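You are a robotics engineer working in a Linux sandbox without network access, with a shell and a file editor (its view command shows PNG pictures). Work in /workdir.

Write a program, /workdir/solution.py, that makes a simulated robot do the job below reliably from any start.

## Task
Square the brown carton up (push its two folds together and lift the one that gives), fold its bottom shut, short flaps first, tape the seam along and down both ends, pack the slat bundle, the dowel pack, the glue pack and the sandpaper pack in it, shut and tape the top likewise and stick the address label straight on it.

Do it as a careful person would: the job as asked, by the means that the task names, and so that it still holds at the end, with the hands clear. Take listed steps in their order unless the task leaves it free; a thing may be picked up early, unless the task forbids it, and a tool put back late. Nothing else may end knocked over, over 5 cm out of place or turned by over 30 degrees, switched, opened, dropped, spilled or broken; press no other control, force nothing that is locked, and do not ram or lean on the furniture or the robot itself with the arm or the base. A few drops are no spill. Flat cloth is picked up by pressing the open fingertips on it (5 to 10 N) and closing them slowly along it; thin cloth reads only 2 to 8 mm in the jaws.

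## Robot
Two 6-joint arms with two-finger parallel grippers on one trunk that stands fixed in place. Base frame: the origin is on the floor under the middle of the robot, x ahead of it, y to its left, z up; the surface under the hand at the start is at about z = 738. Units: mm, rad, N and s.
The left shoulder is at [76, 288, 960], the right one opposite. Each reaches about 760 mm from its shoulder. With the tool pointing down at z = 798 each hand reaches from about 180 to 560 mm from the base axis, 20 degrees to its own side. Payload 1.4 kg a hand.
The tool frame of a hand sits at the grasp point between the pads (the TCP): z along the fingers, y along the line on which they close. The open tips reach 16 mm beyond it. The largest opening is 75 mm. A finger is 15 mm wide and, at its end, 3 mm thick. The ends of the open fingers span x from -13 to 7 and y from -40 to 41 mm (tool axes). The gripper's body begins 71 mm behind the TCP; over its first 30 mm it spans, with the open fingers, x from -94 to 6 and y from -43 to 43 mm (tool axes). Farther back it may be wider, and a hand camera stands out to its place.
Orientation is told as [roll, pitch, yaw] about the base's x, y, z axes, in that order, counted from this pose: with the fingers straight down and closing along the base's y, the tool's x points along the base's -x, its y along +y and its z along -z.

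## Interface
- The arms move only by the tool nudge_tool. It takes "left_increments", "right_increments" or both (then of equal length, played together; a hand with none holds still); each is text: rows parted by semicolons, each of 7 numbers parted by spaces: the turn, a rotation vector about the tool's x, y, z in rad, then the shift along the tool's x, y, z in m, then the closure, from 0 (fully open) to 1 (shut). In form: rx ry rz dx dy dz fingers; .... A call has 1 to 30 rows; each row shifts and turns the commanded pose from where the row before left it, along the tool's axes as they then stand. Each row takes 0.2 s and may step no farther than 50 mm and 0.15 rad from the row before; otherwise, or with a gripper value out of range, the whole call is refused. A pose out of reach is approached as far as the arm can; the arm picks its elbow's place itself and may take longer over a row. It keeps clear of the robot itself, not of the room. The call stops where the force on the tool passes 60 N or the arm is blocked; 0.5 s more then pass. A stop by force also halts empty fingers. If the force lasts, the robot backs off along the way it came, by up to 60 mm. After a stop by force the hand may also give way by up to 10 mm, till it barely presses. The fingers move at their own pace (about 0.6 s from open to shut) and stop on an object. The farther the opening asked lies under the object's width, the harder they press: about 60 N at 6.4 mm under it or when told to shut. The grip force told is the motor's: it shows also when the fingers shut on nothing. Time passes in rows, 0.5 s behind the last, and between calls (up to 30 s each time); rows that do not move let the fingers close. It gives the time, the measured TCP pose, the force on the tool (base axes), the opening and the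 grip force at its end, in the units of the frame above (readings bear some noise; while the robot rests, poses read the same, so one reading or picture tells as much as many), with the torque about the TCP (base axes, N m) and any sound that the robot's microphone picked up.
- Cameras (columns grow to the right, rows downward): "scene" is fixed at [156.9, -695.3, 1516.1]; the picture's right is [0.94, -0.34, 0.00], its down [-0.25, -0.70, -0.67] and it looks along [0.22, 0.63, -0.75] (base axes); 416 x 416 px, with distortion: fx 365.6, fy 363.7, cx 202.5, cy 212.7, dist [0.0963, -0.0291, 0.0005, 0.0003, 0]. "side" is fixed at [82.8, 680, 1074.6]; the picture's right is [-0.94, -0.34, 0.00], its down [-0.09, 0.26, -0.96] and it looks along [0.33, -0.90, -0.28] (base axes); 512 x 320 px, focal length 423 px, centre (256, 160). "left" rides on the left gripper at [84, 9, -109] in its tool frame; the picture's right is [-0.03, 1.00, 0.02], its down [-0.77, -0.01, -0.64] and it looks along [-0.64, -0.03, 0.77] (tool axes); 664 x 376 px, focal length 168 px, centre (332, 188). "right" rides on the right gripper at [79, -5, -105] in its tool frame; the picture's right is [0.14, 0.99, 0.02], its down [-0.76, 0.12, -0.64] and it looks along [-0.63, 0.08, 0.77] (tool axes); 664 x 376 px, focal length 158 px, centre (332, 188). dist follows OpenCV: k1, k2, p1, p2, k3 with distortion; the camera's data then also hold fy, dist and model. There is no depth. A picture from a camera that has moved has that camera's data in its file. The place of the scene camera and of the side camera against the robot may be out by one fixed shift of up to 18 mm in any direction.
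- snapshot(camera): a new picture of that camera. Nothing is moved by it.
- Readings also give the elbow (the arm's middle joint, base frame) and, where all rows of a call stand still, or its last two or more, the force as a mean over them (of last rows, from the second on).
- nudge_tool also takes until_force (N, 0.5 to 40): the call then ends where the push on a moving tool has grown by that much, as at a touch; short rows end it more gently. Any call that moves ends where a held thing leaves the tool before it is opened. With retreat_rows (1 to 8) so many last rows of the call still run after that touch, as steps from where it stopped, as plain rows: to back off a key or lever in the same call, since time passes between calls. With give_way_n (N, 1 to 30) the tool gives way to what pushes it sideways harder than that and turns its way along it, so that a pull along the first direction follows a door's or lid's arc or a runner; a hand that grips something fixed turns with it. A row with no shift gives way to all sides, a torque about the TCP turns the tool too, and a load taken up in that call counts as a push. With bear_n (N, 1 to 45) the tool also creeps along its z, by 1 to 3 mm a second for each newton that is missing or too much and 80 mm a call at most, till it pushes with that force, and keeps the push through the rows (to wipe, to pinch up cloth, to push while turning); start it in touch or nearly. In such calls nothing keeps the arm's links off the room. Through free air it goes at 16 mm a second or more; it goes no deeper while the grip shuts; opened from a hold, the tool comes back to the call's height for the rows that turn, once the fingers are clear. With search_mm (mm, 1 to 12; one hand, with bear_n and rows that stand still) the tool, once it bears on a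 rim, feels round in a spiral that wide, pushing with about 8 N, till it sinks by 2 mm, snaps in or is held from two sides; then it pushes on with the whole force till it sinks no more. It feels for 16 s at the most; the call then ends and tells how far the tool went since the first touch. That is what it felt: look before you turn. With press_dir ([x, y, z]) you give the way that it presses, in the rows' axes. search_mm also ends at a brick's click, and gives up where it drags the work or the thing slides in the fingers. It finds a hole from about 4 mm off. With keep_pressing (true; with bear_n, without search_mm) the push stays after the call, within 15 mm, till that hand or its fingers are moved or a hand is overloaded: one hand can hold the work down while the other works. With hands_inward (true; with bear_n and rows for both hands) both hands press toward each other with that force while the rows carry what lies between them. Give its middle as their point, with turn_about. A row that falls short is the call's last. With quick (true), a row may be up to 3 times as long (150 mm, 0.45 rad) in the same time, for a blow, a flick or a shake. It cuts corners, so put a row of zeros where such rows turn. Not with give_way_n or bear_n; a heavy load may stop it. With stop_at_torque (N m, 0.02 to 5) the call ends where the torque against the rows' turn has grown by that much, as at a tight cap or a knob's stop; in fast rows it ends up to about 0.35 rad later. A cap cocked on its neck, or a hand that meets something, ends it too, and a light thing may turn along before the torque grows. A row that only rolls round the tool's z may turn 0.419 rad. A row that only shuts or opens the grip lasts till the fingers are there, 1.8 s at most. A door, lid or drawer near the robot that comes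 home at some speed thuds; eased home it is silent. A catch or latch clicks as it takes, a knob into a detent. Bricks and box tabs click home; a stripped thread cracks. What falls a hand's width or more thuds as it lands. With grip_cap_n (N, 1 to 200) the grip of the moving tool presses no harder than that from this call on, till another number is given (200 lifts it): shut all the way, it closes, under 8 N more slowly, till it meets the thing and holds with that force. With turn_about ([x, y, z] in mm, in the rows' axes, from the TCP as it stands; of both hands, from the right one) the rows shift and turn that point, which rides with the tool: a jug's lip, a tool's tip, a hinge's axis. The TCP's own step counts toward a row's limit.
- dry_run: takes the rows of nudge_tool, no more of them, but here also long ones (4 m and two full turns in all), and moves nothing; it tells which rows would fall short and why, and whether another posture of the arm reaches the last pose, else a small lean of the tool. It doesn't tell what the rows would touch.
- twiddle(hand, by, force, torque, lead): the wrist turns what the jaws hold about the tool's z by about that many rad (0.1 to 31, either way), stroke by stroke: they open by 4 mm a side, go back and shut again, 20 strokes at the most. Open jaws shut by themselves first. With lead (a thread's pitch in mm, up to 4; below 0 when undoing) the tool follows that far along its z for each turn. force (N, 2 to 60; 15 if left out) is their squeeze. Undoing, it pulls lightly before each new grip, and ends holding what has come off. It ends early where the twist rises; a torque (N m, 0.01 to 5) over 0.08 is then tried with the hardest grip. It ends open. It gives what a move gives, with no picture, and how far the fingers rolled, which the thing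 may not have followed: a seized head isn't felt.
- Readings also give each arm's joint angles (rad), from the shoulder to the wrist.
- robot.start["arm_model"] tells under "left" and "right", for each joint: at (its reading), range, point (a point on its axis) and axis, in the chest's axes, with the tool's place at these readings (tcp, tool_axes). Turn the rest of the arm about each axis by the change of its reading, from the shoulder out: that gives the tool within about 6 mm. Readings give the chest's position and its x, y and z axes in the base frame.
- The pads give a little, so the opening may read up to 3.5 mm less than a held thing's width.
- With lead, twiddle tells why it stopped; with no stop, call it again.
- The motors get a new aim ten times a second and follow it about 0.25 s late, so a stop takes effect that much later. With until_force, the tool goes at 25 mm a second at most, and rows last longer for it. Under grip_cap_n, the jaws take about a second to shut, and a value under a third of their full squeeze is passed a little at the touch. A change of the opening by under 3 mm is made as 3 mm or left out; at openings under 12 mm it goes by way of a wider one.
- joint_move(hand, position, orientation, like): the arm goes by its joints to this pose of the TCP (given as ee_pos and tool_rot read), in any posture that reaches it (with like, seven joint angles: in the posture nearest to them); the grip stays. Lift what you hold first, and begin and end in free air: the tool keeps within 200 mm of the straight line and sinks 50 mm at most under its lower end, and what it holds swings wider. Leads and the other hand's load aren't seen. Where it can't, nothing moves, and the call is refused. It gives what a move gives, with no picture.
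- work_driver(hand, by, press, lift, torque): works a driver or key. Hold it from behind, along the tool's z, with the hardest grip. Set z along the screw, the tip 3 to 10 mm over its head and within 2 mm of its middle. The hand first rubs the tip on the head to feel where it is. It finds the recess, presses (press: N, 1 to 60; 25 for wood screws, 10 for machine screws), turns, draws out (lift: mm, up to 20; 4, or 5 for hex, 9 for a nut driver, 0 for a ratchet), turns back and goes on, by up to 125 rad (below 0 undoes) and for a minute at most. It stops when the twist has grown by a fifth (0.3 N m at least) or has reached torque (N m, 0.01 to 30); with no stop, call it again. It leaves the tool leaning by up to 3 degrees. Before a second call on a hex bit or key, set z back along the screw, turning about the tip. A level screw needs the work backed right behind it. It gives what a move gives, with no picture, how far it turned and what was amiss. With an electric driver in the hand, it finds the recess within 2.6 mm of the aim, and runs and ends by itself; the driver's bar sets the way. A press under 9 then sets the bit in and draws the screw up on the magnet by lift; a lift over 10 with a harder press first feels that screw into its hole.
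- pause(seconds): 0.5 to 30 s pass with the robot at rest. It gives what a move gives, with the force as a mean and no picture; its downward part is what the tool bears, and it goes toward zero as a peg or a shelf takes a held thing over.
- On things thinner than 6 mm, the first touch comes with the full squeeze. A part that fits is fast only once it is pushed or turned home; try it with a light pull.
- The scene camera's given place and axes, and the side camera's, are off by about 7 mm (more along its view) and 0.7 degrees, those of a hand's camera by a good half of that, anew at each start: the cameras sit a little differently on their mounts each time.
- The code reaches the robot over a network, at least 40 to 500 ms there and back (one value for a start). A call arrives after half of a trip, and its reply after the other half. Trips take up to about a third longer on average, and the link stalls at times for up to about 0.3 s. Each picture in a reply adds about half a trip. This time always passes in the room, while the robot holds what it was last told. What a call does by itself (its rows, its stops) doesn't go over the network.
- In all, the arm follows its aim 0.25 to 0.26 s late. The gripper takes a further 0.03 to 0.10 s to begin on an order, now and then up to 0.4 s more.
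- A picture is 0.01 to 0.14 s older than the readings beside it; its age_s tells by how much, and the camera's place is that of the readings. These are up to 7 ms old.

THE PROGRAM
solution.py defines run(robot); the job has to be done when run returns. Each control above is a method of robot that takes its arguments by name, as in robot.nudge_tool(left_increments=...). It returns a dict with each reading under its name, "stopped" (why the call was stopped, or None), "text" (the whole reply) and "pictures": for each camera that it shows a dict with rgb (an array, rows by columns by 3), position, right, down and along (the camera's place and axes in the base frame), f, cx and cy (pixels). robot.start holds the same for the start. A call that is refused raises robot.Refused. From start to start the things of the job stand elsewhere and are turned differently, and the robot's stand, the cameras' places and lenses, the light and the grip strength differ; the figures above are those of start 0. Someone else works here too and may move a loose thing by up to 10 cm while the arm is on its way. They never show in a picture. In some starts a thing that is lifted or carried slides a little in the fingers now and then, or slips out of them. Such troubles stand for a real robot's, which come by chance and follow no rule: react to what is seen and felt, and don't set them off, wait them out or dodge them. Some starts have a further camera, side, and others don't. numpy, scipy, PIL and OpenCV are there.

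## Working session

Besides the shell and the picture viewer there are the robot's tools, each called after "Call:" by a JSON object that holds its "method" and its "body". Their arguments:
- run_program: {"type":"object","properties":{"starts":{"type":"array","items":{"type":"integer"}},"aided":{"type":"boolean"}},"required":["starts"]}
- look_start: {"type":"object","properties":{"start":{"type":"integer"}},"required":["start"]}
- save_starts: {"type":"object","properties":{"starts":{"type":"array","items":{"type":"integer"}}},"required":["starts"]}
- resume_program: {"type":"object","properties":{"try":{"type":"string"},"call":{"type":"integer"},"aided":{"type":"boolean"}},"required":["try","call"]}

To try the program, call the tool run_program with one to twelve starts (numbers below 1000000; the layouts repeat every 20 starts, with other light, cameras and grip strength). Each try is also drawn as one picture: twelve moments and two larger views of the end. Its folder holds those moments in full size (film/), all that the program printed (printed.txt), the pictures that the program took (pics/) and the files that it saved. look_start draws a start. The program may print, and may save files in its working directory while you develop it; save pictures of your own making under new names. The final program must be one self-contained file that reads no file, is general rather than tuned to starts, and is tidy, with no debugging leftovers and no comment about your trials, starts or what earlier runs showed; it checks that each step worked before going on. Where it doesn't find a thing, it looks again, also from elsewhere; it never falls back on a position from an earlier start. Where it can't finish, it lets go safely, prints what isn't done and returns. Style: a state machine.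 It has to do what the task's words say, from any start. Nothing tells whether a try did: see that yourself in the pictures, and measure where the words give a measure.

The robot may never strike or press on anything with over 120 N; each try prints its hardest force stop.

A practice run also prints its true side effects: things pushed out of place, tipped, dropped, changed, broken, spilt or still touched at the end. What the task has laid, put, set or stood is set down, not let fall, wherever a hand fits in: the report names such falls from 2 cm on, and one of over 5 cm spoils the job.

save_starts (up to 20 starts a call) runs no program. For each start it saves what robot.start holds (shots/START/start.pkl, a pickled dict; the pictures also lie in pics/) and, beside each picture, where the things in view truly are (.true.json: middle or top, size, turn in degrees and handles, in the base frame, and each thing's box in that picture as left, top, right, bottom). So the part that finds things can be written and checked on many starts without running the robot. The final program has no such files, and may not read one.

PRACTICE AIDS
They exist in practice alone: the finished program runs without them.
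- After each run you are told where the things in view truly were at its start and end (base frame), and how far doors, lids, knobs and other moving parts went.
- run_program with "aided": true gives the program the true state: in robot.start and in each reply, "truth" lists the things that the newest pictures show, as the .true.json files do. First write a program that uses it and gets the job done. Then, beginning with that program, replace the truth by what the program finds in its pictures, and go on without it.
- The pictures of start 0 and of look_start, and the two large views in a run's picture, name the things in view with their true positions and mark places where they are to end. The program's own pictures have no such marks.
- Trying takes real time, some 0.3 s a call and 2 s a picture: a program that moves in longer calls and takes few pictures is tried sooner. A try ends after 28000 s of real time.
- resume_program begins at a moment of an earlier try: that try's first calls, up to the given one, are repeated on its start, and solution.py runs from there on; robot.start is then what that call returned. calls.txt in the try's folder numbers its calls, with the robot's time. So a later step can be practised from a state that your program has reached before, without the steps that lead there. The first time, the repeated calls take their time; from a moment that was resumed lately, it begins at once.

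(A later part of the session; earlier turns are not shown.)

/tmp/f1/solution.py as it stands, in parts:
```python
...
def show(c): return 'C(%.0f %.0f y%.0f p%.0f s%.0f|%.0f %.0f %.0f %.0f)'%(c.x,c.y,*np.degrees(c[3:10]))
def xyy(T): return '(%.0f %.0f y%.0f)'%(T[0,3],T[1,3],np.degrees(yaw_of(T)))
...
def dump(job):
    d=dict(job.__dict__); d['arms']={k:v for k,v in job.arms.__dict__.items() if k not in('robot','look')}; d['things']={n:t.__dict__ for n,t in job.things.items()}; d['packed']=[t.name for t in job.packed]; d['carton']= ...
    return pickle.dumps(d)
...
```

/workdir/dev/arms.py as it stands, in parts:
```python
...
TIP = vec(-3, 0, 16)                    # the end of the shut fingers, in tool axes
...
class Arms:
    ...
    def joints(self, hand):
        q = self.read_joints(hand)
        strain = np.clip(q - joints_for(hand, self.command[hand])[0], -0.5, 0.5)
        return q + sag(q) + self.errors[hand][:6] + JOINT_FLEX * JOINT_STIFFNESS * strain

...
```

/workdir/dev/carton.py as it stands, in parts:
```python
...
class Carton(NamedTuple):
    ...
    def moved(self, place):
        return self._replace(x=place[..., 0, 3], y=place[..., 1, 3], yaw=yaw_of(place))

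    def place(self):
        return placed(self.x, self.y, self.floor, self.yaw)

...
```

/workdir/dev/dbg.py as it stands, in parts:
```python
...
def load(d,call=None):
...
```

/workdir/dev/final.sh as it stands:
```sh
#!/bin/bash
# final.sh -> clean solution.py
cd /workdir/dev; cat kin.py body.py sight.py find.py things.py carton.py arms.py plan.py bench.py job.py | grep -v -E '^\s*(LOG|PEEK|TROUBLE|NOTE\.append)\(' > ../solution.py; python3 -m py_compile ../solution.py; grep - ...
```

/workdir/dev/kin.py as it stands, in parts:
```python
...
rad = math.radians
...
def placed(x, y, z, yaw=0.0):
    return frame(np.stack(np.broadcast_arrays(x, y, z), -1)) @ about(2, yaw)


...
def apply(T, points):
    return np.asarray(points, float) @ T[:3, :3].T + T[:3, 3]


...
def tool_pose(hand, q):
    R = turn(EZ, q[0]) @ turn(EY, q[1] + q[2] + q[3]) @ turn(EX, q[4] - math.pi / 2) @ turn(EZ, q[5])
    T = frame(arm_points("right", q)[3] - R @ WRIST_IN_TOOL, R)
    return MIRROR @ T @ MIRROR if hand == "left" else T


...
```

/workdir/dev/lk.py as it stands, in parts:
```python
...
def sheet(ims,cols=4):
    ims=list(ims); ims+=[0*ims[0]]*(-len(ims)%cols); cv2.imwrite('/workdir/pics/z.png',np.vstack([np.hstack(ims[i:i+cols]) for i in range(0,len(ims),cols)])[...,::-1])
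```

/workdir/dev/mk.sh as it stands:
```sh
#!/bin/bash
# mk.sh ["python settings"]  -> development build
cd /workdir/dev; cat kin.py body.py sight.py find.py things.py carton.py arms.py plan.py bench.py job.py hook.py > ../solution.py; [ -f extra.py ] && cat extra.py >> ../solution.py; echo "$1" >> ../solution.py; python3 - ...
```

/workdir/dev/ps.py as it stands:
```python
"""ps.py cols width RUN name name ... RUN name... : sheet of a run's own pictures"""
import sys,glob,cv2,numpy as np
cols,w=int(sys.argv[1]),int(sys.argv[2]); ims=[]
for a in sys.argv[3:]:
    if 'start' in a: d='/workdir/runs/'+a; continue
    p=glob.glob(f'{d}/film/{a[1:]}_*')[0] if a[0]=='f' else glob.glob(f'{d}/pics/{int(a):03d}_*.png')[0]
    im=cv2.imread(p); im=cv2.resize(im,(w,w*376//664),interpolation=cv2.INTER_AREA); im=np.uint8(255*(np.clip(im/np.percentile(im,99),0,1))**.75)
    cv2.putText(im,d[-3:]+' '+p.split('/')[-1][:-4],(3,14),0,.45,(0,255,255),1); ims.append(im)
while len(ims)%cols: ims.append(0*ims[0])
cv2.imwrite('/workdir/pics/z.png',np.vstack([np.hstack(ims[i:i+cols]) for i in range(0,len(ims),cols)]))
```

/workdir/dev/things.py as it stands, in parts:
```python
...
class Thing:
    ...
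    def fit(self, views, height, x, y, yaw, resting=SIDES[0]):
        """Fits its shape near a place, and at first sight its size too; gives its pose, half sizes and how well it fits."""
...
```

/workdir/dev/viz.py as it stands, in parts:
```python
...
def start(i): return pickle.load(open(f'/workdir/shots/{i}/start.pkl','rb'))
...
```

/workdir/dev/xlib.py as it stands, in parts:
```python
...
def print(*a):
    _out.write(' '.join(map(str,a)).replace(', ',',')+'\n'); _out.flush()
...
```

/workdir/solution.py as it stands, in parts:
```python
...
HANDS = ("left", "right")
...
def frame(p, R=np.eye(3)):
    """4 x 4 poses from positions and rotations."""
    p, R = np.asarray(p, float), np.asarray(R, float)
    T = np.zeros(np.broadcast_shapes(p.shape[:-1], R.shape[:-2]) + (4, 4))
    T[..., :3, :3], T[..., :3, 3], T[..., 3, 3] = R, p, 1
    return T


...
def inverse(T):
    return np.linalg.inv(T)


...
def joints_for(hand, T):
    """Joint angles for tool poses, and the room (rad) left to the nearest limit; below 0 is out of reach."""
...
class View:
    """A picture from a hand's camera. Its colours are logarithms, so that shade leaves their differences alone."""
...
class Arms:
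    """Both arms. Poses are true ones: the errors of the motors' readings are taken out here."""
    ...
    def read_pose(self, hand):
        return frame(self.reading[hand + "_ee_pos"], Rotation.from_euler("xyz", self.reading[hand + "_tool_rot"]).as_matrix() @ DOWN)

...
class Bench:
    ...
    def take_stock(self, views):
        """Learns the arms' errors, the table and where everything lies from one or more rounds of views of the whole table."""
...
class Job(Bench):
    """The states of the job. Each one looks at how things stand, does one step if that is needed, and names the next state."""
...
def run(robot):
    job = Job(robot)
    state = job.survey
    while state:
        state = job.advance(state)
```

View /workdir/pics/z.png

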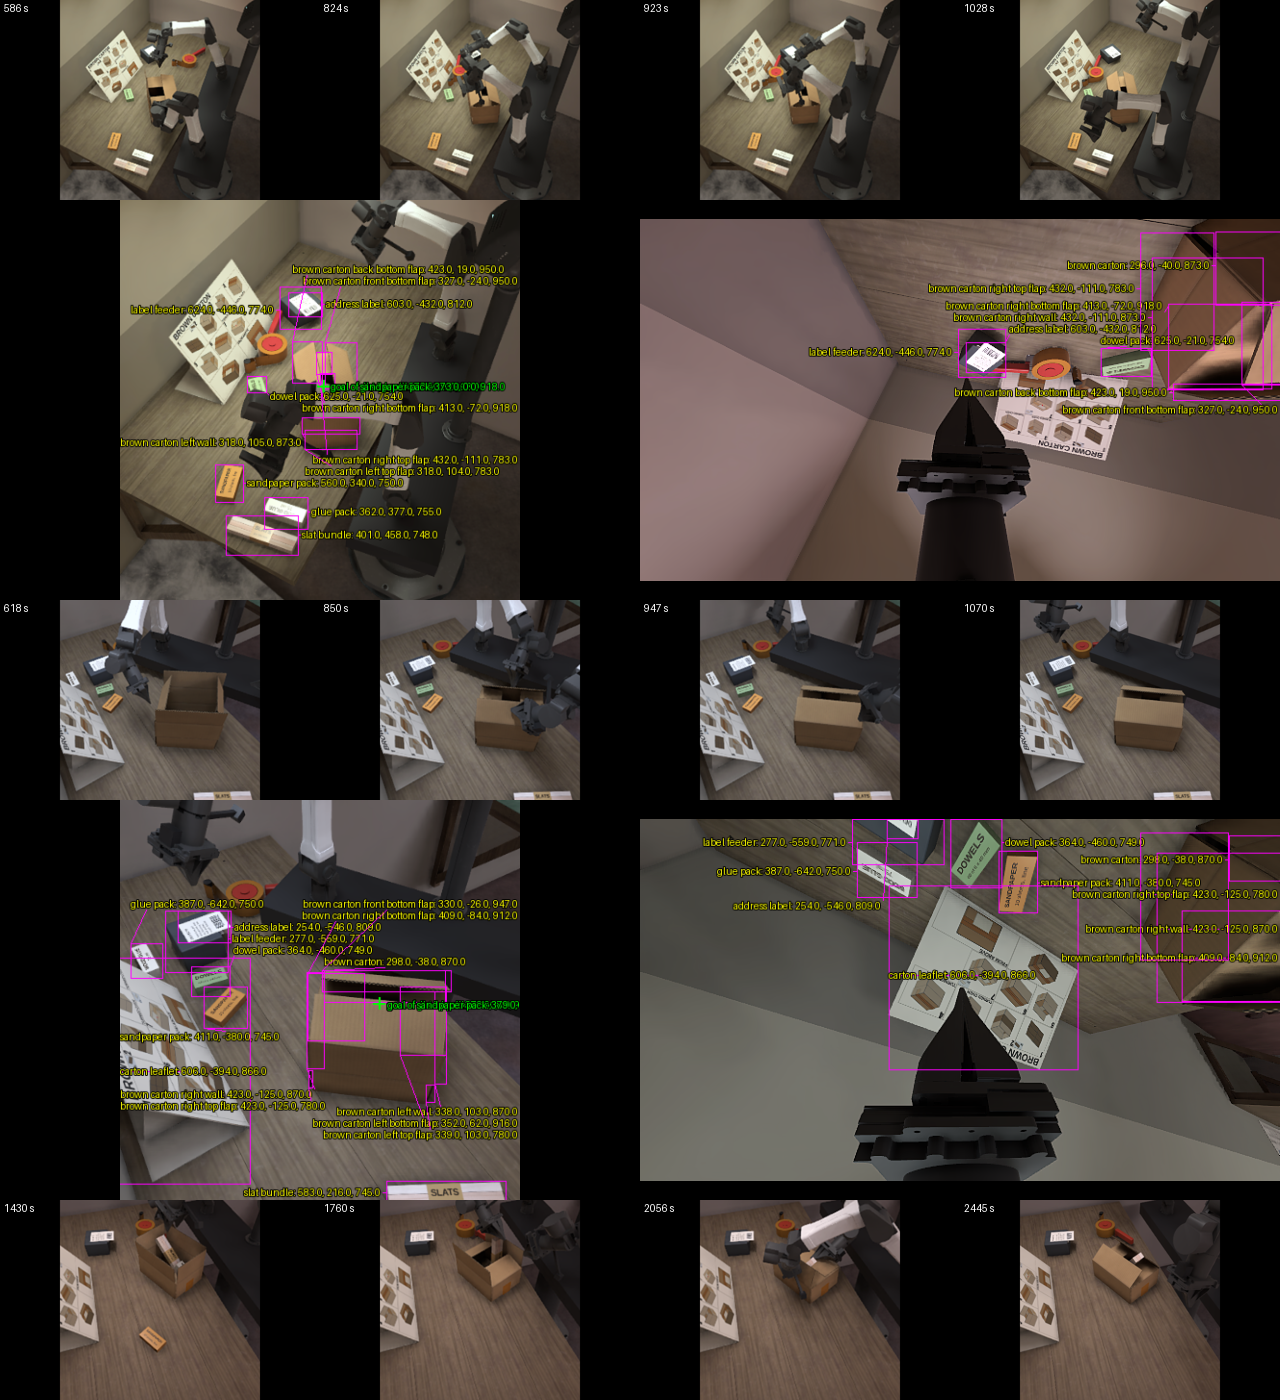

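```bash
cd /workdir/dev && python3 ps.py 3 500 104_start296 611 613 616 622 623 628 642 643 692 694 698 699; sed -n '/^    def part_with/,/^    def feel_table/p' bench.py | head -40; sed -n '/^    def pick/,/^    def put_down/p' bench.py; sed -n '/^def pack_grips/,/^def [a-z]/p' plan.py bench.py job.py; sed -n 135,170p hook.py
```

```text
    def part_with(self, pack, hand, T):
        """Lifts the open hand a little from a pose. A pack that clings to a finger is set down again and twisted off."""
        arms, before = self.arms, self.arms.look(hand)
        top = apply(pack.pose, np.stack(np.meshgrid(np.linspace(-0.9, 0.9, 30), np.linspace(-0.8, 0.8, 15), 1), -1)[:, :, 0] * pack.half)
        pixels = before.project(top)
        for twist in (8, -8, 14, -14):
            arms.move({hand: above(hand, T, 22)}, step=8)
            after = arms.look(hand)
            came, stayed = (np.std(after.colours(p) - before.colours(pixels), axis=(0, 1)).sum() for p in (pixels, after.project(top)))
            LOG("     part %.2f %.2f" % (came, stayed), "CLINGS" * int(came < 0.85 * stayed))
            if came >= 0.85 * stayed:
                return
            arms.move({hand: [shifted(T, -8 * EZ), shifted(T @ frame(TIP) @ about(1, rad(twist)) @ frame(-TIP), -12 * EZ), T]}, step=4)
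        self.lost.append(pack)
        raise Trouble(f"the {pack.name} clings to a finger")

    def forget_load(self, hand):
        del self.held[hand]
        self.arms.carried[hand], self.arms.weight[hand] = NO_BALLS, (0.0, TIP)

    def is_free(self, thing, poses, zones=(), margin=22.0):
        """Whether the thing would lie on the table at these poses, off all other things and out of the zones."""
        boxes = thing.boxes(np.eye(4))
        spread = np.stack(np.meshgrid(np.linspace(-1, 1, 5), (-1, 1), 0), -1).reshape(-1, 3)
        rim = np.vstack([apply(part, spread * half) for part, half in boxes])
        points = rim @ poses[..., :3, :3].swapaxes(-1, -2) + poses[..., None, :3, 3]
        others = [box for other in self.things.values() if other is not thing for box in other.boxes()] + [self.footprint(self.carton)]
        borne = self.on_table(points[..., len(spread) * (len(boxes) > 1):, :], margin)
        return borne.all(-1) & ~(covered(points, others + TRUNK[:1], margin) | covered(points, zones)).any(-1)
    def pick(self, thing, hand, grip, rise):
        arms, firmly = self.arms, thing.name == "tape gun"
        arms.grip(hand, self.jaws_for(thing))
        self.go({hand: above(hand, thing.pose @ grip, 55)})
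        self.check_on(thing, hand)
        thing.home = thing.pose if thing.home is None else thing.home
        arms.move({hand: [above(hand, thing.pose @ grip, up) for up in (45, 0)]}, step=12)
        if not firmly:
            arms.settle(hand)
        arms.grip(hand, 0, 200 if firmly else 22)
        grip = inverse(thing.pose) @ blend(thing.pose @ grip, arms.pose(hand), 0.5)
        self.held[hand], arms.carried[hand] = (thing, grip), balls_in_hand(thing, grip)
        if firmly:
            arms.weight[hand] = GUN_WEIGHT, apply(inverse(grip), GUN_CENTRE)
        if self.holds(hand):
            way = [thing.pose, self.in_the_open(thing, thing.pose)]
            arms.move({hand: [above(hand, T @ grip, 15) for T in way] * (way[1] is not way[0]) + [above(hand, way[1] @ grip, rise)]}, step=12)
            thing.pose = way[1]
        if not self.holds(hand):
            raise Trouble(f"the {thing.name} isn't in the hand")

    def put_down(self, hand, goal, rise=55):
def pack_grips(pack):
    """Tool poses in a pack's axes that take it by its width, and how much each is liked."""
    grips, liking = [], []
    alongs = (0, -20, 20, -38, 38) if pack.half[0] > 80 else (0,)
    for along, pitch, roll, flip in itertools.product(alongs, (0, -15, 15, 30, 42, -30), (0, -12, 12), (0, 1)):
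        R = placed(along, 0, 0, math.pi * flip) @ about(0, rad(roll)) @ about(1, -rad(pitch)) @ frame((0, 0, 0), DOWN)
        lowest = apply(R, [(x, y, 16) for x in (-13, 7) for y in (-35, 35)])[:, 2].min()
        grips.append(shifted(R, -2 * R[:3, 0] * EX + EZ * (max(5 - pack.half[2], pack.half[2] - 24) - abs(roll) / 4 - lowest)))
        liking.append(-abs(pitch) / 8 - abs(roll) - abs(along) / 8)
    return np.array(grips), np.array(liking)


def pinches(half_width, depth):
    if job.carton and not isinstance(e,Moved): PEEK(job)
def run(robot):
    global FAKE
    FAKE=type(robot).__name__=='Fake'; r=Proxy(robot); states={}; Dev.looks=[]
    global RESUME
    if isinstance(RESUME,list): RESUME=min(RESUME,key=lambda R:np.abs(np.subtract(pickle.loads(pickle.load(open(R[0]+'/states.pkl','rb'))[R[1]])['arms']['reading']['right_ee_pos'],robot.start['right_ee_pos'])).max())
    if RESUME:
        d=pickle.loads(pickle.load(open(RESUME[0]+'/states.pkl','rb'))[RESUME[1]]); r.start=d['arms']['reading']; job=Dev(r); a=job.arms; a.__dict__.update(d.pop('arms')); job.__dict__.update(d); r.n=RESUME[1]
        job.things={n:Thing(n) for n in d['things']}
        for n,t in job.things.items(): t.__dict__.update(d['things'][n])
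        job.packed=[job.things[n] for n in d['packed']]; job.carton=job.last_seen=Carton(*d['carton']); job.setbacks.clear(); job.visits.clear(); state=getattr(job,RESUME[2] or job.state)
        if FAKE: robot.T=dict(a.command); robot.start.update(a.reading)
        gun=job.things['tape gun']
        if gun.home is None: gun.home=d.get('gun_home')
        if RESUME[3:]:
            r.n=RESUME[3]; a.reading=robot.start; a.command['right']=a.read_pose('right'); a.in_doubt.add('right'); a.opening={'right':0,'left':75.}
            if np.linalg.norm((a.command['left']-a.read_pose('left'))[:3,3])>15: a.command['left']=a.read_pose('left'); a.in_doubt.add('left')
            a.aimed={h:a.pose(h) for h in HANDS}; job.held={'right':(gun,TAPING_GRIP)}; job.interrupted=job.tape; state=job.recover
    else: job=Dev(r); state=job.survey
    if FAKE: robot.job=job; job.arms.look=lambda h:type('V',(),dict(pose=job.arms.pose(h)@CAMERA,hand=h,project=lambda p:p,colours=lambda p:p,shows=lambda p:p[...,0]<0))
    try:
        while state:
            FLOOR[0]=job.floor; n=job.state=state.__name__
            if n!='recover': states.setdefault(r.n,dump(job))
            LOG('==',n,'call',r.n,'t %.0f cpu %.0f'%(r.t,time.process_time()))
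            if n==STOP[0] and job.strips>=STOP[1] or max(job.setbacks.values(),default=0)>=TROUBLES or job.visits[n]>(45 if n in("stand_up","recover","ready_gun","pack") else 15): LOG('STOP',n); break
            state=job.advance(state)
            if FAKE and os.environ.get('PACKS') and state==job.fold_short:
                job.carton=job.carton._replace(other_flaps=SQUARE,shear=0.); state=None if job.packed else job.pack
            if n=='choose_places': LOG('   floor %.1f'%job.floor,show(job.carton),*[k+xyy(T) for k,T in job.places.items()])
        else: LOG('DONE')
    except Exception: LOG('CRASH',traceback.format_exc()[-900:])
    pickle.dump(states,open('states.pkl','wb'))
    if SAVE and not FAKE: pickle.dump(Dev.looks,open('looks.pkl','wb'))
RESUME=None; STOP=('',0); TROUBLES=3; TRUE_CARTON=False; SAVE=True
```

View /workdir/pics/z.png

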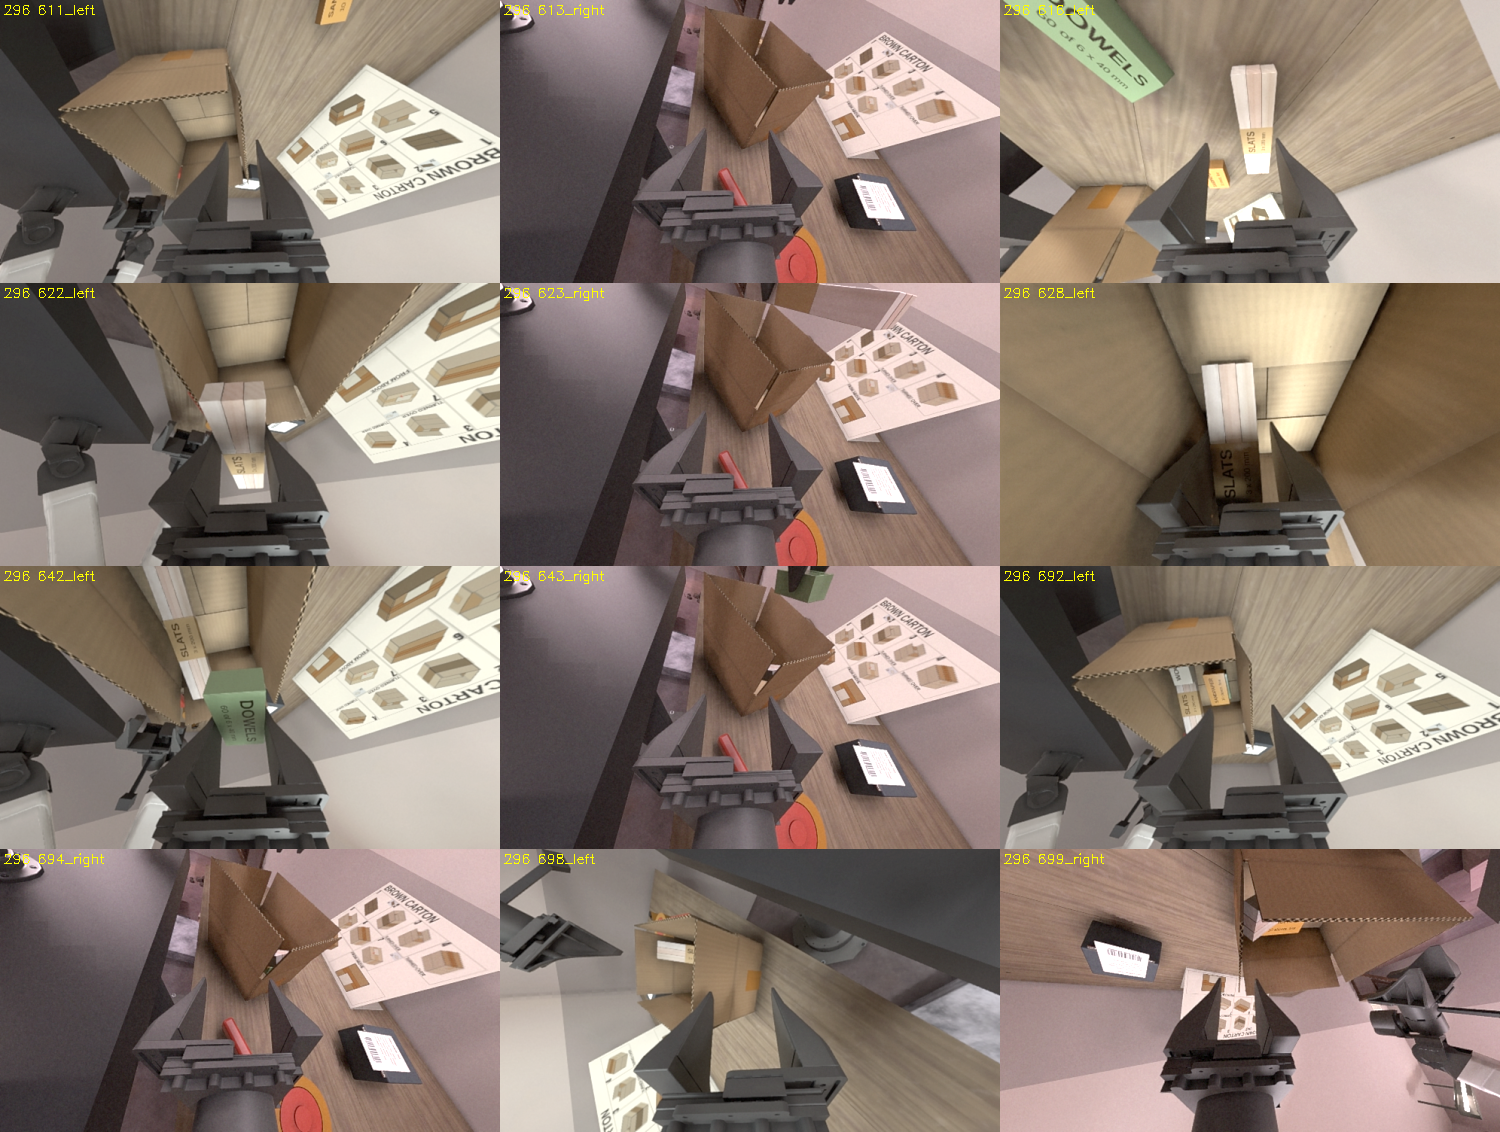

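Call:
{"method": "save_starts", "body": {"starts": [289,291,294,296,280]}}

```text
shots/289: start.pkl, pics/000_scene.true.json, pics/000_right.true.json, pics/000_left.true.json, pics/000_side.true.json
shots/291: start.pkl, pics/000_scene.true.json, pics/000_right.true.json, pics/000_left.true.json, pics/000_side.true.json
shots/294: start.pkl, pics/000_scene.true.json, pics/000_right.true.json, pics/000_left.true.json, pics/000_side.true.json
shots/296: start.pkl, pics/000_scene.true.json, pics/000_right.true.json, pics/000_left.true.json, pics/000_side.true.json
shots/280: start.pkl, pics/000_scene.true.json, pics/000_right.true.json, pics/000_left.true.json, pics/000_side.true.json
```

```bash
cd /workdir/dev && sed -n '1,/def rays/p' sight.py; sed -n '/    def look/,/^    def [a-z]/p' arms.py; sed -n '/^def joints_for/,/"""$/p' kin.py | head -3; sed -n '/    def take_stock/,/match_marks\], (20/p' bench.py; cat dbg.py lk.py; sed -n '/^class Thing/,$p' things.py | sed -n '1,/def search_fallen/p'
```

```text
# ---------------------------------------------------------------- the arms' and cameras' errors
JOINT_FLEX = np.radians([0, 0.05, 0.04, 0.4, 0.95, 0.7])      # per N m of the arm's own weight
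ERROR_SPREAD = np.r_[np.radians([0.5, 0.6, 0.5, 2.5, 2, 2.5]), [3] * 3, [0.005] * 3, [1.5] * 3]
WRIST_PLAY = rad(0.3)                   # by which each single view may be turned besides
MIDDLE_POSTURE = vec(0, 0.42, 2.0, 0.72, 1.57, 0)


def error_modes(hand):
    """Errors of the joints, of the camera's place and turn, and of the arm's foot. They cancel at the tool in mid reach."""
    modes = np.diag(ERROR_SPREAD)
    modes[12:, :6] = -1000 * jacobian(hand, MIDDLE_POSTURE, (0, 0, 0))[:3] * ERROR_SPREAD[:6]
    return modes


def weight_torques(q):
    def energy(q):
        heights = np.r_[arm_points("right", q)[:, 2], apply(tool_pose("right", q), (-35, 0, -110))[2]]
        return 9.81e-3 * heights @ (0.6, 1.05, 0.675, 0.585, 0.75)
    return (energy(q) - np.array([energy(q + 1e-4 * e) for e in np.eye(6)])) / 1e-4


def sag(q, allowed_for=weight_torques(MIDDLE_POSTURE)):
    """How far the links bend under their weight, unseen by the motors."""
    return JOINT_FLEX * (weight_torques(q) - allowed_for)


class View:
    """A picture from a hand's camera. Its colours are logarithms, so that shade leaves their differences alone."""

    def __init__(self, hand, picture, tool, joints, openings):
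        self.hand, self.image, self.f = hand, np.log(np.float32(picture["rgb"]) + 8), picture["f"]
        self.centre = vec(picture["cx"], picture["cy"]) - 0.5
        axes = Rotation.from_matrix(np.column_stack([picture[k] for k in ("right", "down", "along")])).as_matrix()
        self.mount = inverse(tool) @ frame(picture["position"], axes)
        self.joints, self.openings = joints, openings

    def pose_with(self, errors):
        e = errors[self.hand]
        return frame(e[12:]) @ tool_pose(self.hand, self.joints[self.hand] + e[:6]) @ self.mount @ frame(e[6:9], from_rotvec(e[9:12]))

    def place(self, errors, carried={}):
        """Sets the camera's true pose and marks the pixels that the robot doesn't hide."""
        self.pose = self.pose_with(errors)
        balls = np.vstack([arm_balls(h, self.joints[h] + errors[h][:6], self.openings[h] + 16, carried.get(h, NO_BALLS))[0]
                           + (*errors[h][12:], 0) for h in HANDS])
        rows, columns = self.image.shape[:2]
        rays = self.rays(np.stack(np.meshgrid(np.arange(1.5, columns, 4), np.arange(1.5, rows, 4)), -1))
        rays /= np.linalg.norm(rays, axis=-1, keepdims=True)
        toward = apply(inverse(self.pose), balls[:, :3])
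        distance = np.linalg.norm(toward, axis=1)
        radius = balls[:, 3] + 3 + 0.03 * distance
        clear = distance > radius + 25
        hidden = (rays @ toward[clear].T > np.sqrt(distance[clear] ** 2 - radius[clear] ** 2)).any(-1)
        if self.pose[2, 3] > 900 or self.pose[0, 3] > 170:
            plate = first_hit(self.pose[:3, 3], rays.reshape(-1, 3) @ self.pose[:3, :3].T, frame([(0, 0, 825)]), vec((170, 445, 65)))
            hidden |= np.isfinite(plate).reshape(hidden.shape)
        self.free = cv2.resize(np.uint8(~hidden), (columns, rows), interpolation=cv2.INTER_NEAREST)
        return self

    def rays(self, pixels):
    def look(self, hand):
        picture = self.robot.snapshot(camera=hand)["pictures"][hand]
        view = View(hand, picture, self.read_pose(hand), {h: self.joints(h) - self.errors[h][:6] for h in HANDS},
                    {h: self.width(h) for h in HANDS})
        return view.place(self.errors, self.carried)
def joints_for(hand, T):
    """Joint angles for tool poses, and the room (rad) left to the nearest limit; below 0 is out of reach."""
    def take_stock(self, views):
        """Learns the arms' errors, the table and where everything lies from one or more rounds of views of the whole table."""
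        latest = views[-2 * len(SURVEY):]
        least = 0.33 * len(latest) / len(views)
        errors, height, _ = calibrate(views, self.arms.errors, self.floor, [match_marks], (20, 20, 8, 8, 3, 3, 1.5, 1.5, 1, 1))
"""load a saved state: job=load(dir,call=None) with a Fake robot"""
import os; os.environ['OMP_NUM_THREADS']=os.environ['OPENBLAS_NUM_THREADS']='1'
import sys; sys.path.insert(0,'/workdir'); sys.path.insert(0,'/workdir/dev'); os.makedirs('/tmp/dbg',exist_ok=True); os.chdir('/tmp/dbg')
import solution as S, fake
from solution import *
S.FAKE=True; S.LOG=print
def load(d,call=None):
    lay=int(re.findall(r'\d+',str(d))[-1])%20
    d='/tmp/fake/%d'%d if isinstance(d,int) else '/workdir/runs/'+d
    st=pickle.load(open(d+'/states.pkl','rb')); d=pickle.loads(st[call or max(st)]); robot=fake.Fake(lay); r=Proxy(robot)
    r.start=d['arms']['reading']; job=Dev(r); a=job.arms; a.__dict__.update(d.pop('arms')); job.__dict__.update(d)
    job.things={n:Thing(n) for n in d['things']}
    for n,t in job.things.items(): t.__dict__.update(d['things'][n])
    job.packed=[job.things[n] for n in d['packed']]; job.carton=job.last_seen=Carton(*d['carton']); robot.T=dict(a.command); robot.start.update(a.reading); robot.job=job
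    a.look=lambda h:type('V',(),dict(pose=a.pose(h)@CAMERA,hand=h))
    return job
"""looks loader: L=looks('051_start0'); views(l); crop(); sheet()"""
from dbg import *
import glob
def looks(run): return pickle.load(open('/workdir/runs/%s/looks.pkl'%run,'rb'))
def views(l):
    out=[]
    for d in l['views']:
        v=View.__new__(View); v.__dict__.update(d); v.image=np.log(np.float32(cv2.imdecode(d['image'],1))+8); v.free=np.unpackbits(d['free']).reshape(v.image.shape[:2]); out.append(v)
    return out
def stack(boxes): return np.array([b[0] for b in boxes]),np.array([b[1] for b in boxes])
def crop(v,c,r,sets=(),n=330,text=''):
    c=np.asarray(c,float); eye=v.pose[:3,3]; R=aim(c-eye,EZ); g=np.linspace(-r,r,n); X,Y=np.meshgrid(g,g); px=v.project(c+X[...,None]*R[:,1]-Y[...,None]*R[:,0])
    im=np.ascontiguousarray(np.uint8(255*(np.clip(np.exp(v.colours(px))-8,0,255)/255*(.5+.5*v.shows(px))[...,None])**.8))
    for boxes,col in sets:
        poses,halves=stack(boxes)
        b,_,u=edge_points(halves,r/20); P=np.einsum('nab,nb->na',poses[b,:3,:3],halves[b]*u)+poses[b,:3,3]; P=P[first_hit(eye,P-eye,poses,halves)>.998]
        d=(P-eye)@R; d=d[d[:,2]>1]; d=d[:,:2]/d[:,2:]*np.linalg.norm(c-eye)/r*(n-1)/2
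        for a,bb in d[np.abs(d).max(1)<n/2-1]: im[int(n/2-a),int(n/2+bb)]=col
    cv2.putText(im,text,(3,14),0,.45,(255,255,0),1); return im
def raw(v,w=500): return cv2.resize(np.uint8((np.exp(v.image)-7.9)*(.6+.4*v.free[...,None])),(w,w*376//664),interpolation=cv2.INTER_AREA)
def sheet(ims,cols=4):
    ims=list(ims); ims+=[0*ims[0]]*(-len(ims)%cols); cv2.imwrite('/workdir/pics/z.png',np.vstack([np.hstack(ims[i:i+cols]) for i in range(0,len(ims),cols)])[...,::-1])
class Thing:
    """Something that stands on the table; its pose is that of its middle. The label's is half way up its feeder."""

    def __init__(self, name):
        self.name, self.half, self.tint = name, vec(*KINDS[name][0]), KINDS[name][2][0][1]
        self.pose, self.home, self.clarity = None, None, 0.0

    def boxes(self, pose=None):
        pose = self.pose if pose is None else pose
        return [Solid(pose @ part, half) for part, half in BULK.get(self.name, [(np.eye(4), self.half)])]

    def parts(self):
        """The poses, in its own axes, and the half sizes of the boxes that it looks like."""
        return map(np.array, zip(*LOOKS.get(self.name, [(np.eye(4), self.half)])))

    def is_in_sight(self, pose, views):
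        """Whether the views would show each of its parts at this pose."""
        points = vec(*[apply(pose @ part, np.outer((-0.6, 0, 0.6), half * EX)) for part, half in zip(*self.parts())])
        return np.any([view.shows(view.project(points)) for view in views], (0, 2)).all()

    def fit(self, views, height, x, y, yaw, resting=SIDES[0]):
        """Fits its shape near a place, and at first sight its size too; gives its pose, half sizes and how well it fits."""
        size, guess, (parts, halves) = self.half.max(), (x, y, height, yaw, 1), self.parts()
        boxes = lambda rows: (placed(*rows[:, :2].T, rows[:, 2] + rows[:, 4] * self.half[2], rows[:, 3])[:, None] @ resting @ parts,
                              rows[:, None, 4:] * halves)
        shape = Shape(boxes, guess, self.tint, 10 if size < 200 else 16, self.name in PACKS)
        spread = 8 + size / 12, 8 + size / 12, 1.5, 0.03 + 10 / size, 0 if self.clarity else KINDS[self.name][1]
        values = shape.settle(guess, spread, views, (4.5, 3, 2, 1.4, 1))
        x, y, _, yaw, scale = values
        total, seen = shape.evidence([values], views, 3.0)[:, 0]
        return placed(x, y, height + scale * self.half[2], yaw) @ resting, scale * self.half, total / (seen + 8) * (abs(scale - 1) < 0.12)

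    def resting(self, height):
        """Its tilt, and how far it is raised over a table of this height."""
        return inverse(placed(*self.pose[:2, 3], height + self.half[2], yaw_of(self.pose))) @ self.pose

    def search_fallen(self, views, table):
```

```bash
cd /workdir/dev && ./mk.sh "TROUBLES=30" >/dev/null; cat > rv.py <<'E'
"""views of a clean run, rebuilt from its pics: V=rebuilt('104_start291') -> {n:View}; surveyed(run) -> job after take_stock"""
from lk import *
import json
def rebuilt(run):
    st=pickle.load(open('/workdir/shots/%s/start.pkl'%run[9:],'rb')); a=Arms(type('R',(),dict(start=st))())
    cam=lambda p:frame(p['position'],Rotation.from_matrix(np.column_stack([p[k] for k in('right','down','along')])).as_matrix())
    mount={h:inverse(a.read_pose(h))@cam(st['pictures'][h]) for h in HANDS}; P={}
    for f in glob.glob('/workdir/runs/%s/pics/*.json'%run):
        n,h=os.path.basename(f)[:-5].split('_')
        if h in HANDS: p=json.load(open(f)); T=cam(p)@inverse(mount[h]); P[int(n),h]=(p,f,T,joints_for(h,T)[0])
    def view(n,opening=0.):
        h=[k[1] for k in P if k[0]==n][0]; p,f,T,q=P[n,h]; o=min((k for k in P if k[1]!=h),key=lambda k:abs(k[0]-n))
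        v=View(h,dict(p,rgb=cv2.imread(f[:-4]+'png')[...,::-1]),T,{h:q,o[1]:P[o][3]},{k:opening for k in HANDS}); v.n=n; return v
    return view,sorted(k[0] for k in P if k[0]),st
def surveyed(run,rounds=1):
    view,ns,st=rebuilt(run); job=Job(type('R',(),dict(start=st))()); f='/tmp/dbg/%s_%d.pkl'%(run,rounds)
    if os.path.exists(f): job.arms.errors,job.table,job.floor,job.things,job.carton=pickle.load(open(f,'rb')); job.last_seen=job.carton
    else:
        job.take_stock([view(n) for n in ns[:18*rounds]]); pickle.dump((job.arms.errors,job.table,job.floor,job.things,job.carton),open(f,'wb'))
    return job,view,ns
if __name__=='__main__':
    np.set_printoptions(precision=1,suppress=True,linewidth=170)
    job,view,ns=surveyed(sys.argv[1],int(sys.argv[2])); print(sys.argv[1],'floor %.1f'%job.floor,show(job.carton))
    for h in HANDS: e=job.arms.errors[h]; print(h,np.degrees(e[:6]),e[6:9],np.degrees(e[9:12]),e[12:])
    for t in job.things.values(): print(t.name,xyy(t.pose),t.half,'%.2f'%t.clarity)
E
(python3 rv.py 104_start291 1 > /tmp/a.txt 2>&1; python3 rv.py 104_start294 1 >> /tmp/a.txt 2>&1) & python3 rv.py 104_start296 2 2>&1 | tail -12; python3 rv.py 104_start289 1 2>&1 | tail -10; wait; cat /tmp/a.txt
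```

```text
104_start296 floor 751.0 C(464 -21 y-84 p90 s88|0 0 0 0)
left [ 0.1 -0.4  0.5 -0.2  0.8 -1.1] [ 2.8 -3.1  5.9] [0.1 0.1 0.1] [ 0.8 -1.2 -0.5]
right [-0.0 -0.1  0.3  0.6 -0.2  1.3] [ 2.1  0.5 -2.2] [ 0.0  0.1 -0.0] [ 4.2 -2.7 -0.2]
tape gun (419 -337 y-16) [153.0  62.0  29.0] 0.72
label (631 -313 y-11) [57.0 38.0 38.0] 1.02
leaflet (766 29 y-2) [ 30.0 210.0   1.0] 0.67
sandpaper pack (552 301 y119) [47.7 24.6 11.6] 0.85
dowel pack (344 254 y151) [40.6 22.7 15.5] 0.85
glue pack (312 469 y139) [52.7 19.3 16.4] 0.83
slat bundle (667 219 y110) [100.6  22.6  11.6] 0.26
104_start289 floor 737.9 C(420 -180 y-83 p90 s88|0 0 0 0)
left [-0.6 -0.3 -0.1  0.3 -1.2 -3.5] [ -3.2  -2.9 -13.5] [0.2 0.0 0.2] [ 0.4 -1.0 -1.5]
right [-0.2 -0.2  0.3 -0.5 -0.7  0.4] [ 0.3  0.1 -7.1] [0.2 0.3 0.2] [-1.0 -2.6 -0.1]
tape gun (314 -517 y58) [153.0  62.0  29.0] 0.92
label (601 -434 y-33) [57.0 38.0 38.0] 1.00
leaflet (715 -145 y-8) [ 30.0 210.0   1.0] 0.52
sandpaper pack (424 295 y46) [54.3 27.9 13.2] 0.88
dowel pack (629 -21 y127) [45.9 25.7 17.5] 0.76
slat bundle (380 158 y-7) [100.9  22.7  11.6] 0.61
glue pack (543 184 y134) [59.2 21.7 18.5] 0.59
104_start291 floor 748.3 C(377 -209 y-74 p90 s88|0 0 0 0)
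left [-0.1 -0.2  0.2  1.6  0.8 -1.7] [1.6 5.3 6.2] [-0.3 -0.1 -0.0] [ 7.9 -3.4 -1.2]
right [-0.2 -0.3  0.7  2.6 -0.7 -3.4] [-0.6  1.5  2.1] [-0.1  0.3  0.2] [14.6  1.1 -1.7]
tape gun (425 -556 y68) [153.0  62.0  29.0] 0.80
label (632 -483 y-10) [57.0 38.0 38.0] 0.92
leaflet (676 -180 y4) [ 30.0 210.0   1.0] 0.50
dowel pack (491 252 y163) [41.4 23.1 15.8] 0.97
glue pack (353 173 y6) [53.4 19.6 16.7] 0.85
sandpaper pack (607 200 y120) [48.3 24.9 11.7] 0.83
slat bundle (338 62 y10) [100.8  22.7  11.6] 0.44
104_start294 floor 736.3 C(202 -220 y-120 p90 s88|0 0 0 0)
left [-0.6  0.2 -0.0  4.5 -1.9 -1.5] [-2.2 -0.5 -5.8] [-0.5  0.0  0.1] [19.4  1.3 -1.9]
right [-0.5 -0.4  0.3 -1.3 -0.9 -1.3] [-1.0  1.0  4.8] [-0.1  0.2  0.2] [-4.6  1.0 -0.4]
tape gun (34 -530 y-54) [153.0  62.0  29.0] 0.82
label (253 -545 y-31) [57.0 38.0 38.0] 1.17
leaflet (545 -360 y-30) [ 30.0 210.0   1.0] 0.62
sandpaper pack (411 -269 y42) [47.9 24.7 11.6] 0.99
dowel pack (443 -19 y106) [40.7 22.8 15.5] 0.87
glue pack (581 -82 y118) [52.2 19.2 16.3] 0.78
slat bundle (427 175 y142) [100.4  22.6  11.5] 0.66
```

```bash
cd /workdir/dev && ls ../runs/104_start291/film | tr '\n' ' '; sed -n 140,185p ../runs/104_start291/calls.txt | awk '{printf "%s:%s%s ",$1,$2,substr($4,1,1)}'; echo; cat > z1.py <<'E'
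from rv import *
np.set_printoptions(precision=1,suppress=True,linewidth=170)
job,view,ns=surveyed('104_start291'); E=job.arms.errors
c=job.carton.moved(placed(381,20,job.floor,rad(-90))); ims=[]
for pair in ((117,121),(167,168),(183,186),(190,191),(197,199),(203,204),(215,216)):
    vs=[view(n).place(E) for n in pair]; f,q=c.fit(vs,30,8)
    tips=[apply(frame(E[v.hand][12:])@tool_pose(v.hand,v.joints[v.hand]+E[v.hand][:6]),TIP) for v in vs]
    print(pair,show(f),'%.2f'%q,*tips, np.degrees(vs[0].joints['left']) if pair[0]==190 else '')
    if pair[0] in(167,190): ims+=[raw(v,664) for v in vs]
for k in ('09','10'): ims.append(cv2.resize(cv2.imread(glob.glob('/workdir/runs/104_start291/film/%s_*'%k)[0])[...,::-1],(664,376)))
sheet(ims,2)
E
python3 z1.py
```

```text
00_0s.png 01_19s.png 02_36s.png 03_82s.png 04_100s.png 05_122s.png 06_155s.png 07_188s.png 08_226s.png 09_269s.png 10_318s.png 11_364s.png 140:255.6s 141:255.8s 142:257.8n 143:258.9n 144:262.1n 145:263.3n 146:264.7n 147:265.9n 148:267.6n 149:269.2n 150:271.0n 151:275.6n 152:277.2n 153:278.8n 154:280.3n 155:280.4s 156:282.0n 157:282.8j 158:282.9s 159:285.2n 160:287.0n 161:287.1s 162:287.3s 163:289.3n 164:290.5n 165:292.1n 166:293.8n 167:295.4n 168:295.5s 169:297.1n 170:297.2s 171:299.5n 172:301.1n 173:301.2s 174:301.4s 175:303.4n 176:304.6n 177:306.2n 178:307.8n 179:309.5n 180:309.6s 181:311.2n 182:311.3s 183:313.6n 184:315.3n 185:315.4s 
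(117, 121) C(383 4 y-90 p90 s87|0 -1 -1 -0) 0.61 [432.0 101.5 912.3] [ 399.5 -163.2  874.3] 
(167, 168) C(382 1 y-90 p90 s87|-1 -1 -1 -0) 0.57 [380.5 232.2 791.4] [ 378.1 -223.0  794.5] 
(183, 186) C(379 19 y-92 p90 s88|1 -0 -2 -0) 0.65 [364.5 150.8 827.7] [ 339.3 -220.2  870.7] 
(190, 191) C(382 19 y-91 p90 s88|-1 -1 -1 -0) 0.58 [384.6 245.9 795.3] [ 374.1 -210.5  795.6] [-13.4  44.0 100.6  50.8  41.9 -21.1]
(197, 199) C(380 19 y-92 p90 s87|0 -0 -2 -0) 0.66 [366.1 167.5 825.0] [ 339.3 -201.1  871.5] 
(203, 204) C(382 19 y-91 p90 s88|-1 -1 -1 -0) 0.58 [384.0 245.6 797.6] [ 371.8 -208.4  794.3] 
(215, 216) C(382 19 y-91 p90 s88|-1 -1 -1 -0) 0.59 [385.6 245.3 795.1] [ 371.5 -208.1  793.2] 
```

View /workdir/pics/z.png

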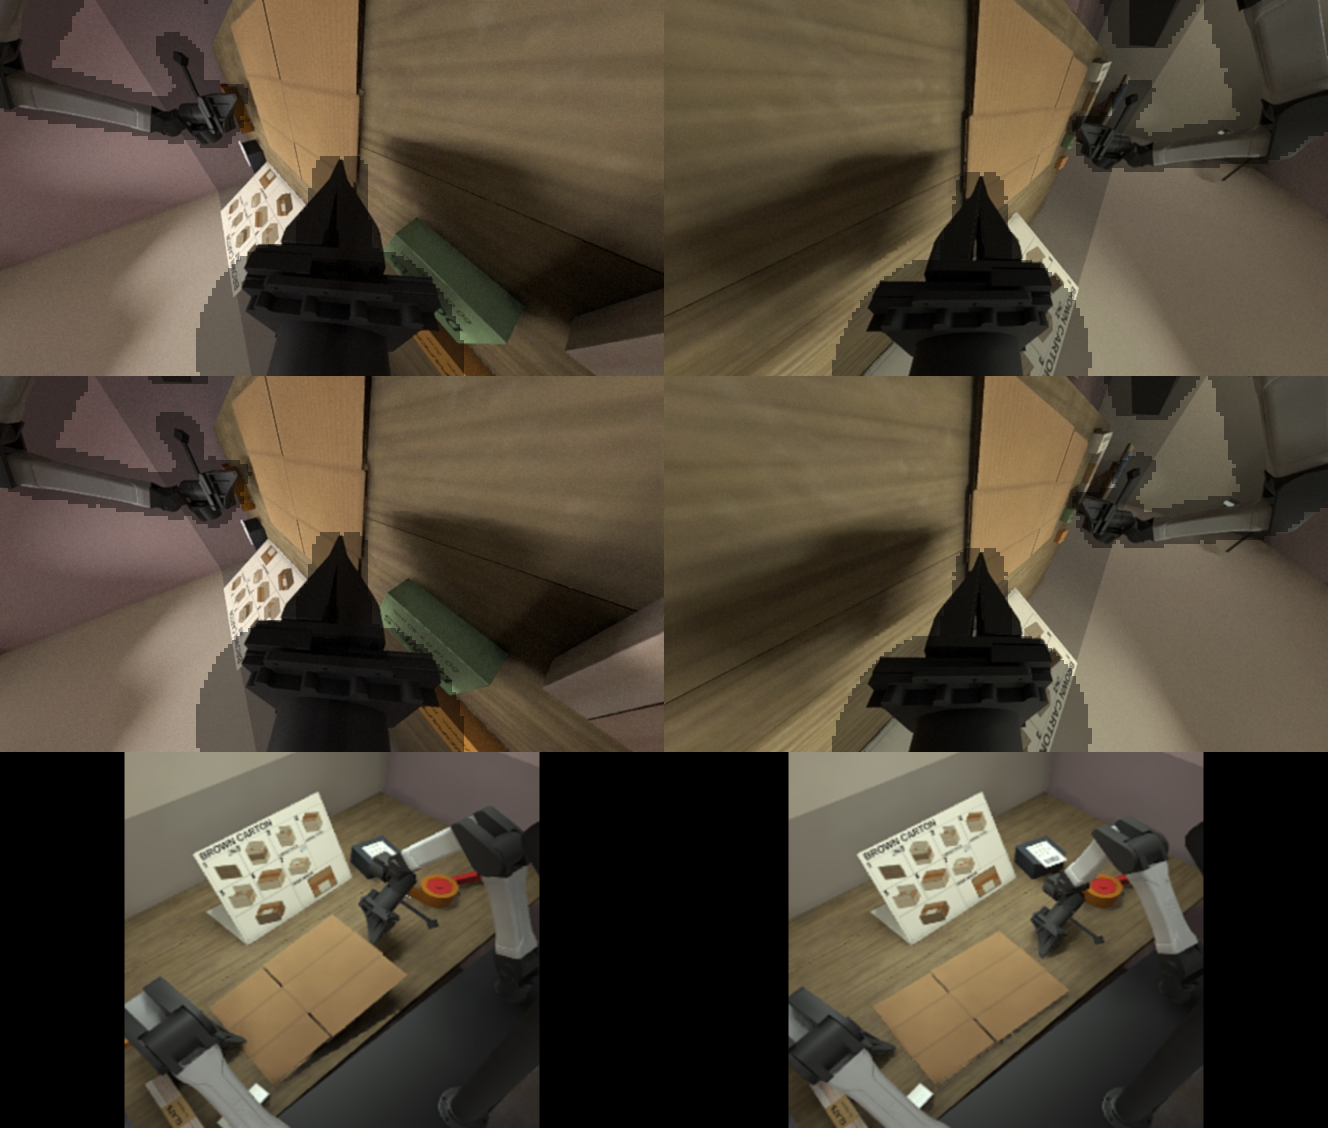

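```bash
cd /workdir/dev && sed -n '/^    def work_zones/,/^    def clear_space/p' job.py
```

```text
    def work_zones(self):
        """Where nothing may lie while the carton is worked on."""
        zones = [(self.places["work"] @ about(2, yaw), vec(180, 125, 0)) for yaw in (0, SQUARE)]
        if self.carton.pitch and not self.carton.other_flaps:
            zones += [(self.places["flat"] @ placed(0, 15, 0), vec(345, 105, 0))] + [(blend(self.carton.place(), self.places["flat"], s), vec(210 + 15 * s, 140 + 15 * s, 0))
                                                                   for s in (0.3, 0.65, 1)]
        return zones

    def is_handy(self, pack, poses, rating=10):
        """Whether a hand can take the pack from straight above at these poses."""
        grips = pack_grips(pack)[0][:2]
        options = Options(shifted(poses[:, None, None] @ grips[:, None], vec(0, 55)[:, None] * EZ).reshape(-1, 2, 4, 4), self.jaws_for(pack))
        return np.max([rate(h, options, [self.around(pack)] * 2).reshape(-1, 2) for h in HANDS], (0, 2)) > rating

    def shift_pack(self, pack):
        """Takes a pack to a handy place out of the way, or rakes it nearer; tells whether either could be done."""
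        in_the_way = not self.is_free(pack, pack.pose, self.work_zones(), -30)
        return self.carry_aside(pack, in_the_way, 20, 540) or self.rake(pack, in_the_way) or self.carry_aside(pack, in_the_way, 6, 570)

    def carry_aside(self, pack, anywhere, margin, reach):
        zones, (grips, liking) = self.work_zones(), pack_grips(pack)
        goals = placed(*np.transpose(list(itertools.product(range(200, 660, 20), range(-640, 641, 20), [self.floor + pack.half[2]],
                                                            np.radians(range(0, 180, 20))))))
        goals = goals[self.is_free(pack, goals, [(T, half + 8) for T, half in zones], margin) & (goals[:, 1, 3] * pack.pose[1, 3] > -20000)
                      & (np.hypot(goals[:, 0, 3] - 60, np.abs(goals[:, 1, 3]) - 300) < reach)]
        if not len(goals):
            return False
        handy, roomy = self.is_handy(pack, goals, 22), self.is_free(pack, goals, [(T, half + 25) for T, half in zones], 32)
        offsets = (np.unique(goals[:, :3, 3], axis=0) - goals[:, None, :3, 3]) @ goals[:, :3, :2]
        share_of_room = (np.abs(offsets) < pack.half[:2] + 45).all(-1).mean(1)
        cost = (np.linalg.norm(goals[:, :2, 3] - pack.pose[:2, 3], axis=1) + np.hypot(goals[:, 0, 3] - 330, np.abs(goals[:, 1, 3]) - 420) / 2
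                + 400 * ~handy + 200 * ~roomy + 600 * share_of_room)
        order = np.argsort(cost)
        order = order[handy[order] | anywhere]
        order = np.r_[order[:20], order[20::1 + len(order) // 80]]
        if not len(order):
            return False
        goals, cost = np.vstack([goals[order], goals[order] @ about(2, math.pi)]), np.tile(cost[order], 2)
        options, scenes = self.carry_options(pack, grips, liking - cost[:, None] / 40, goals, 55), [self.scene(pack)] * 4
        hand = self.handiest(options, scenes)
        if rate(hand, options[hand], scenes).max() < 11:
            return False
        goal, grip = divmod(self.plan({hand: options[hand]}, scenes, f"move the {pack.name}")[hand], len(grips))
        self.pick(pack, hand, grips[grip], 55)
        self.go({hand: above(hand, goals[goal] @ grips[grip], 55)})
        self.put_down(hand, goals[goal])
        self.visits[pack.name] += 3
        self.check_on(pack, hand)
        return True

    def rake(self, pack, anywhere):
        hand = "left" if pack.pose[1, 3] > 0 else "right"
        inward = (vec(60, 300 * SIDE[hand], 0) - pack.pose[:3, 3]) * (1, 1, 0)
        steps = [turn(EZ, rad(angle)) @ unit(inward) * length for angle in range(-60, 61, 15) for length in range(40, 201, 20)]
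        zones = () if anywhere else self.work_zones()
        steps = [s for s in steps if self.is_free(pack, shifted(pack.pose, np.linspace(s / 2, 1.1 * s, 5)), zones, 12).all()]
        if np.linalg.norm(inward) < 480 or not steps:
            return False
        goal = shifted(pack.pose, min(steps, key=lambda s: abs(np.linalg.norm(inward - s) - 440)))

        def check():
            self.check_on(pack, hand)
            return pack.pose

        axis = np.abs(inward @ pack.pose[:3, :2]).argmax()
        out = -np.sign(inward @ pack.pose[:3, axis]) * np.eye(3)[axis]
        contacts = {hand: (pack.half * out + (pack.half[2] - 16) * EZ, out)}
        if choose(self.shove_options(pack.pose, goal, contacts, 0.45)[0], [self.scene(pack)] * 7)[0] < ENOUGH:
            return False
        self.shove(pack.pose, goal, contacts, 0.45, 0.0, lambda T: self.scene(pack), check)
        pack.pose = goal
        self.visits[pack.name] += 1
        self.examine(pack)
        return True

    def clear_space(self):
```

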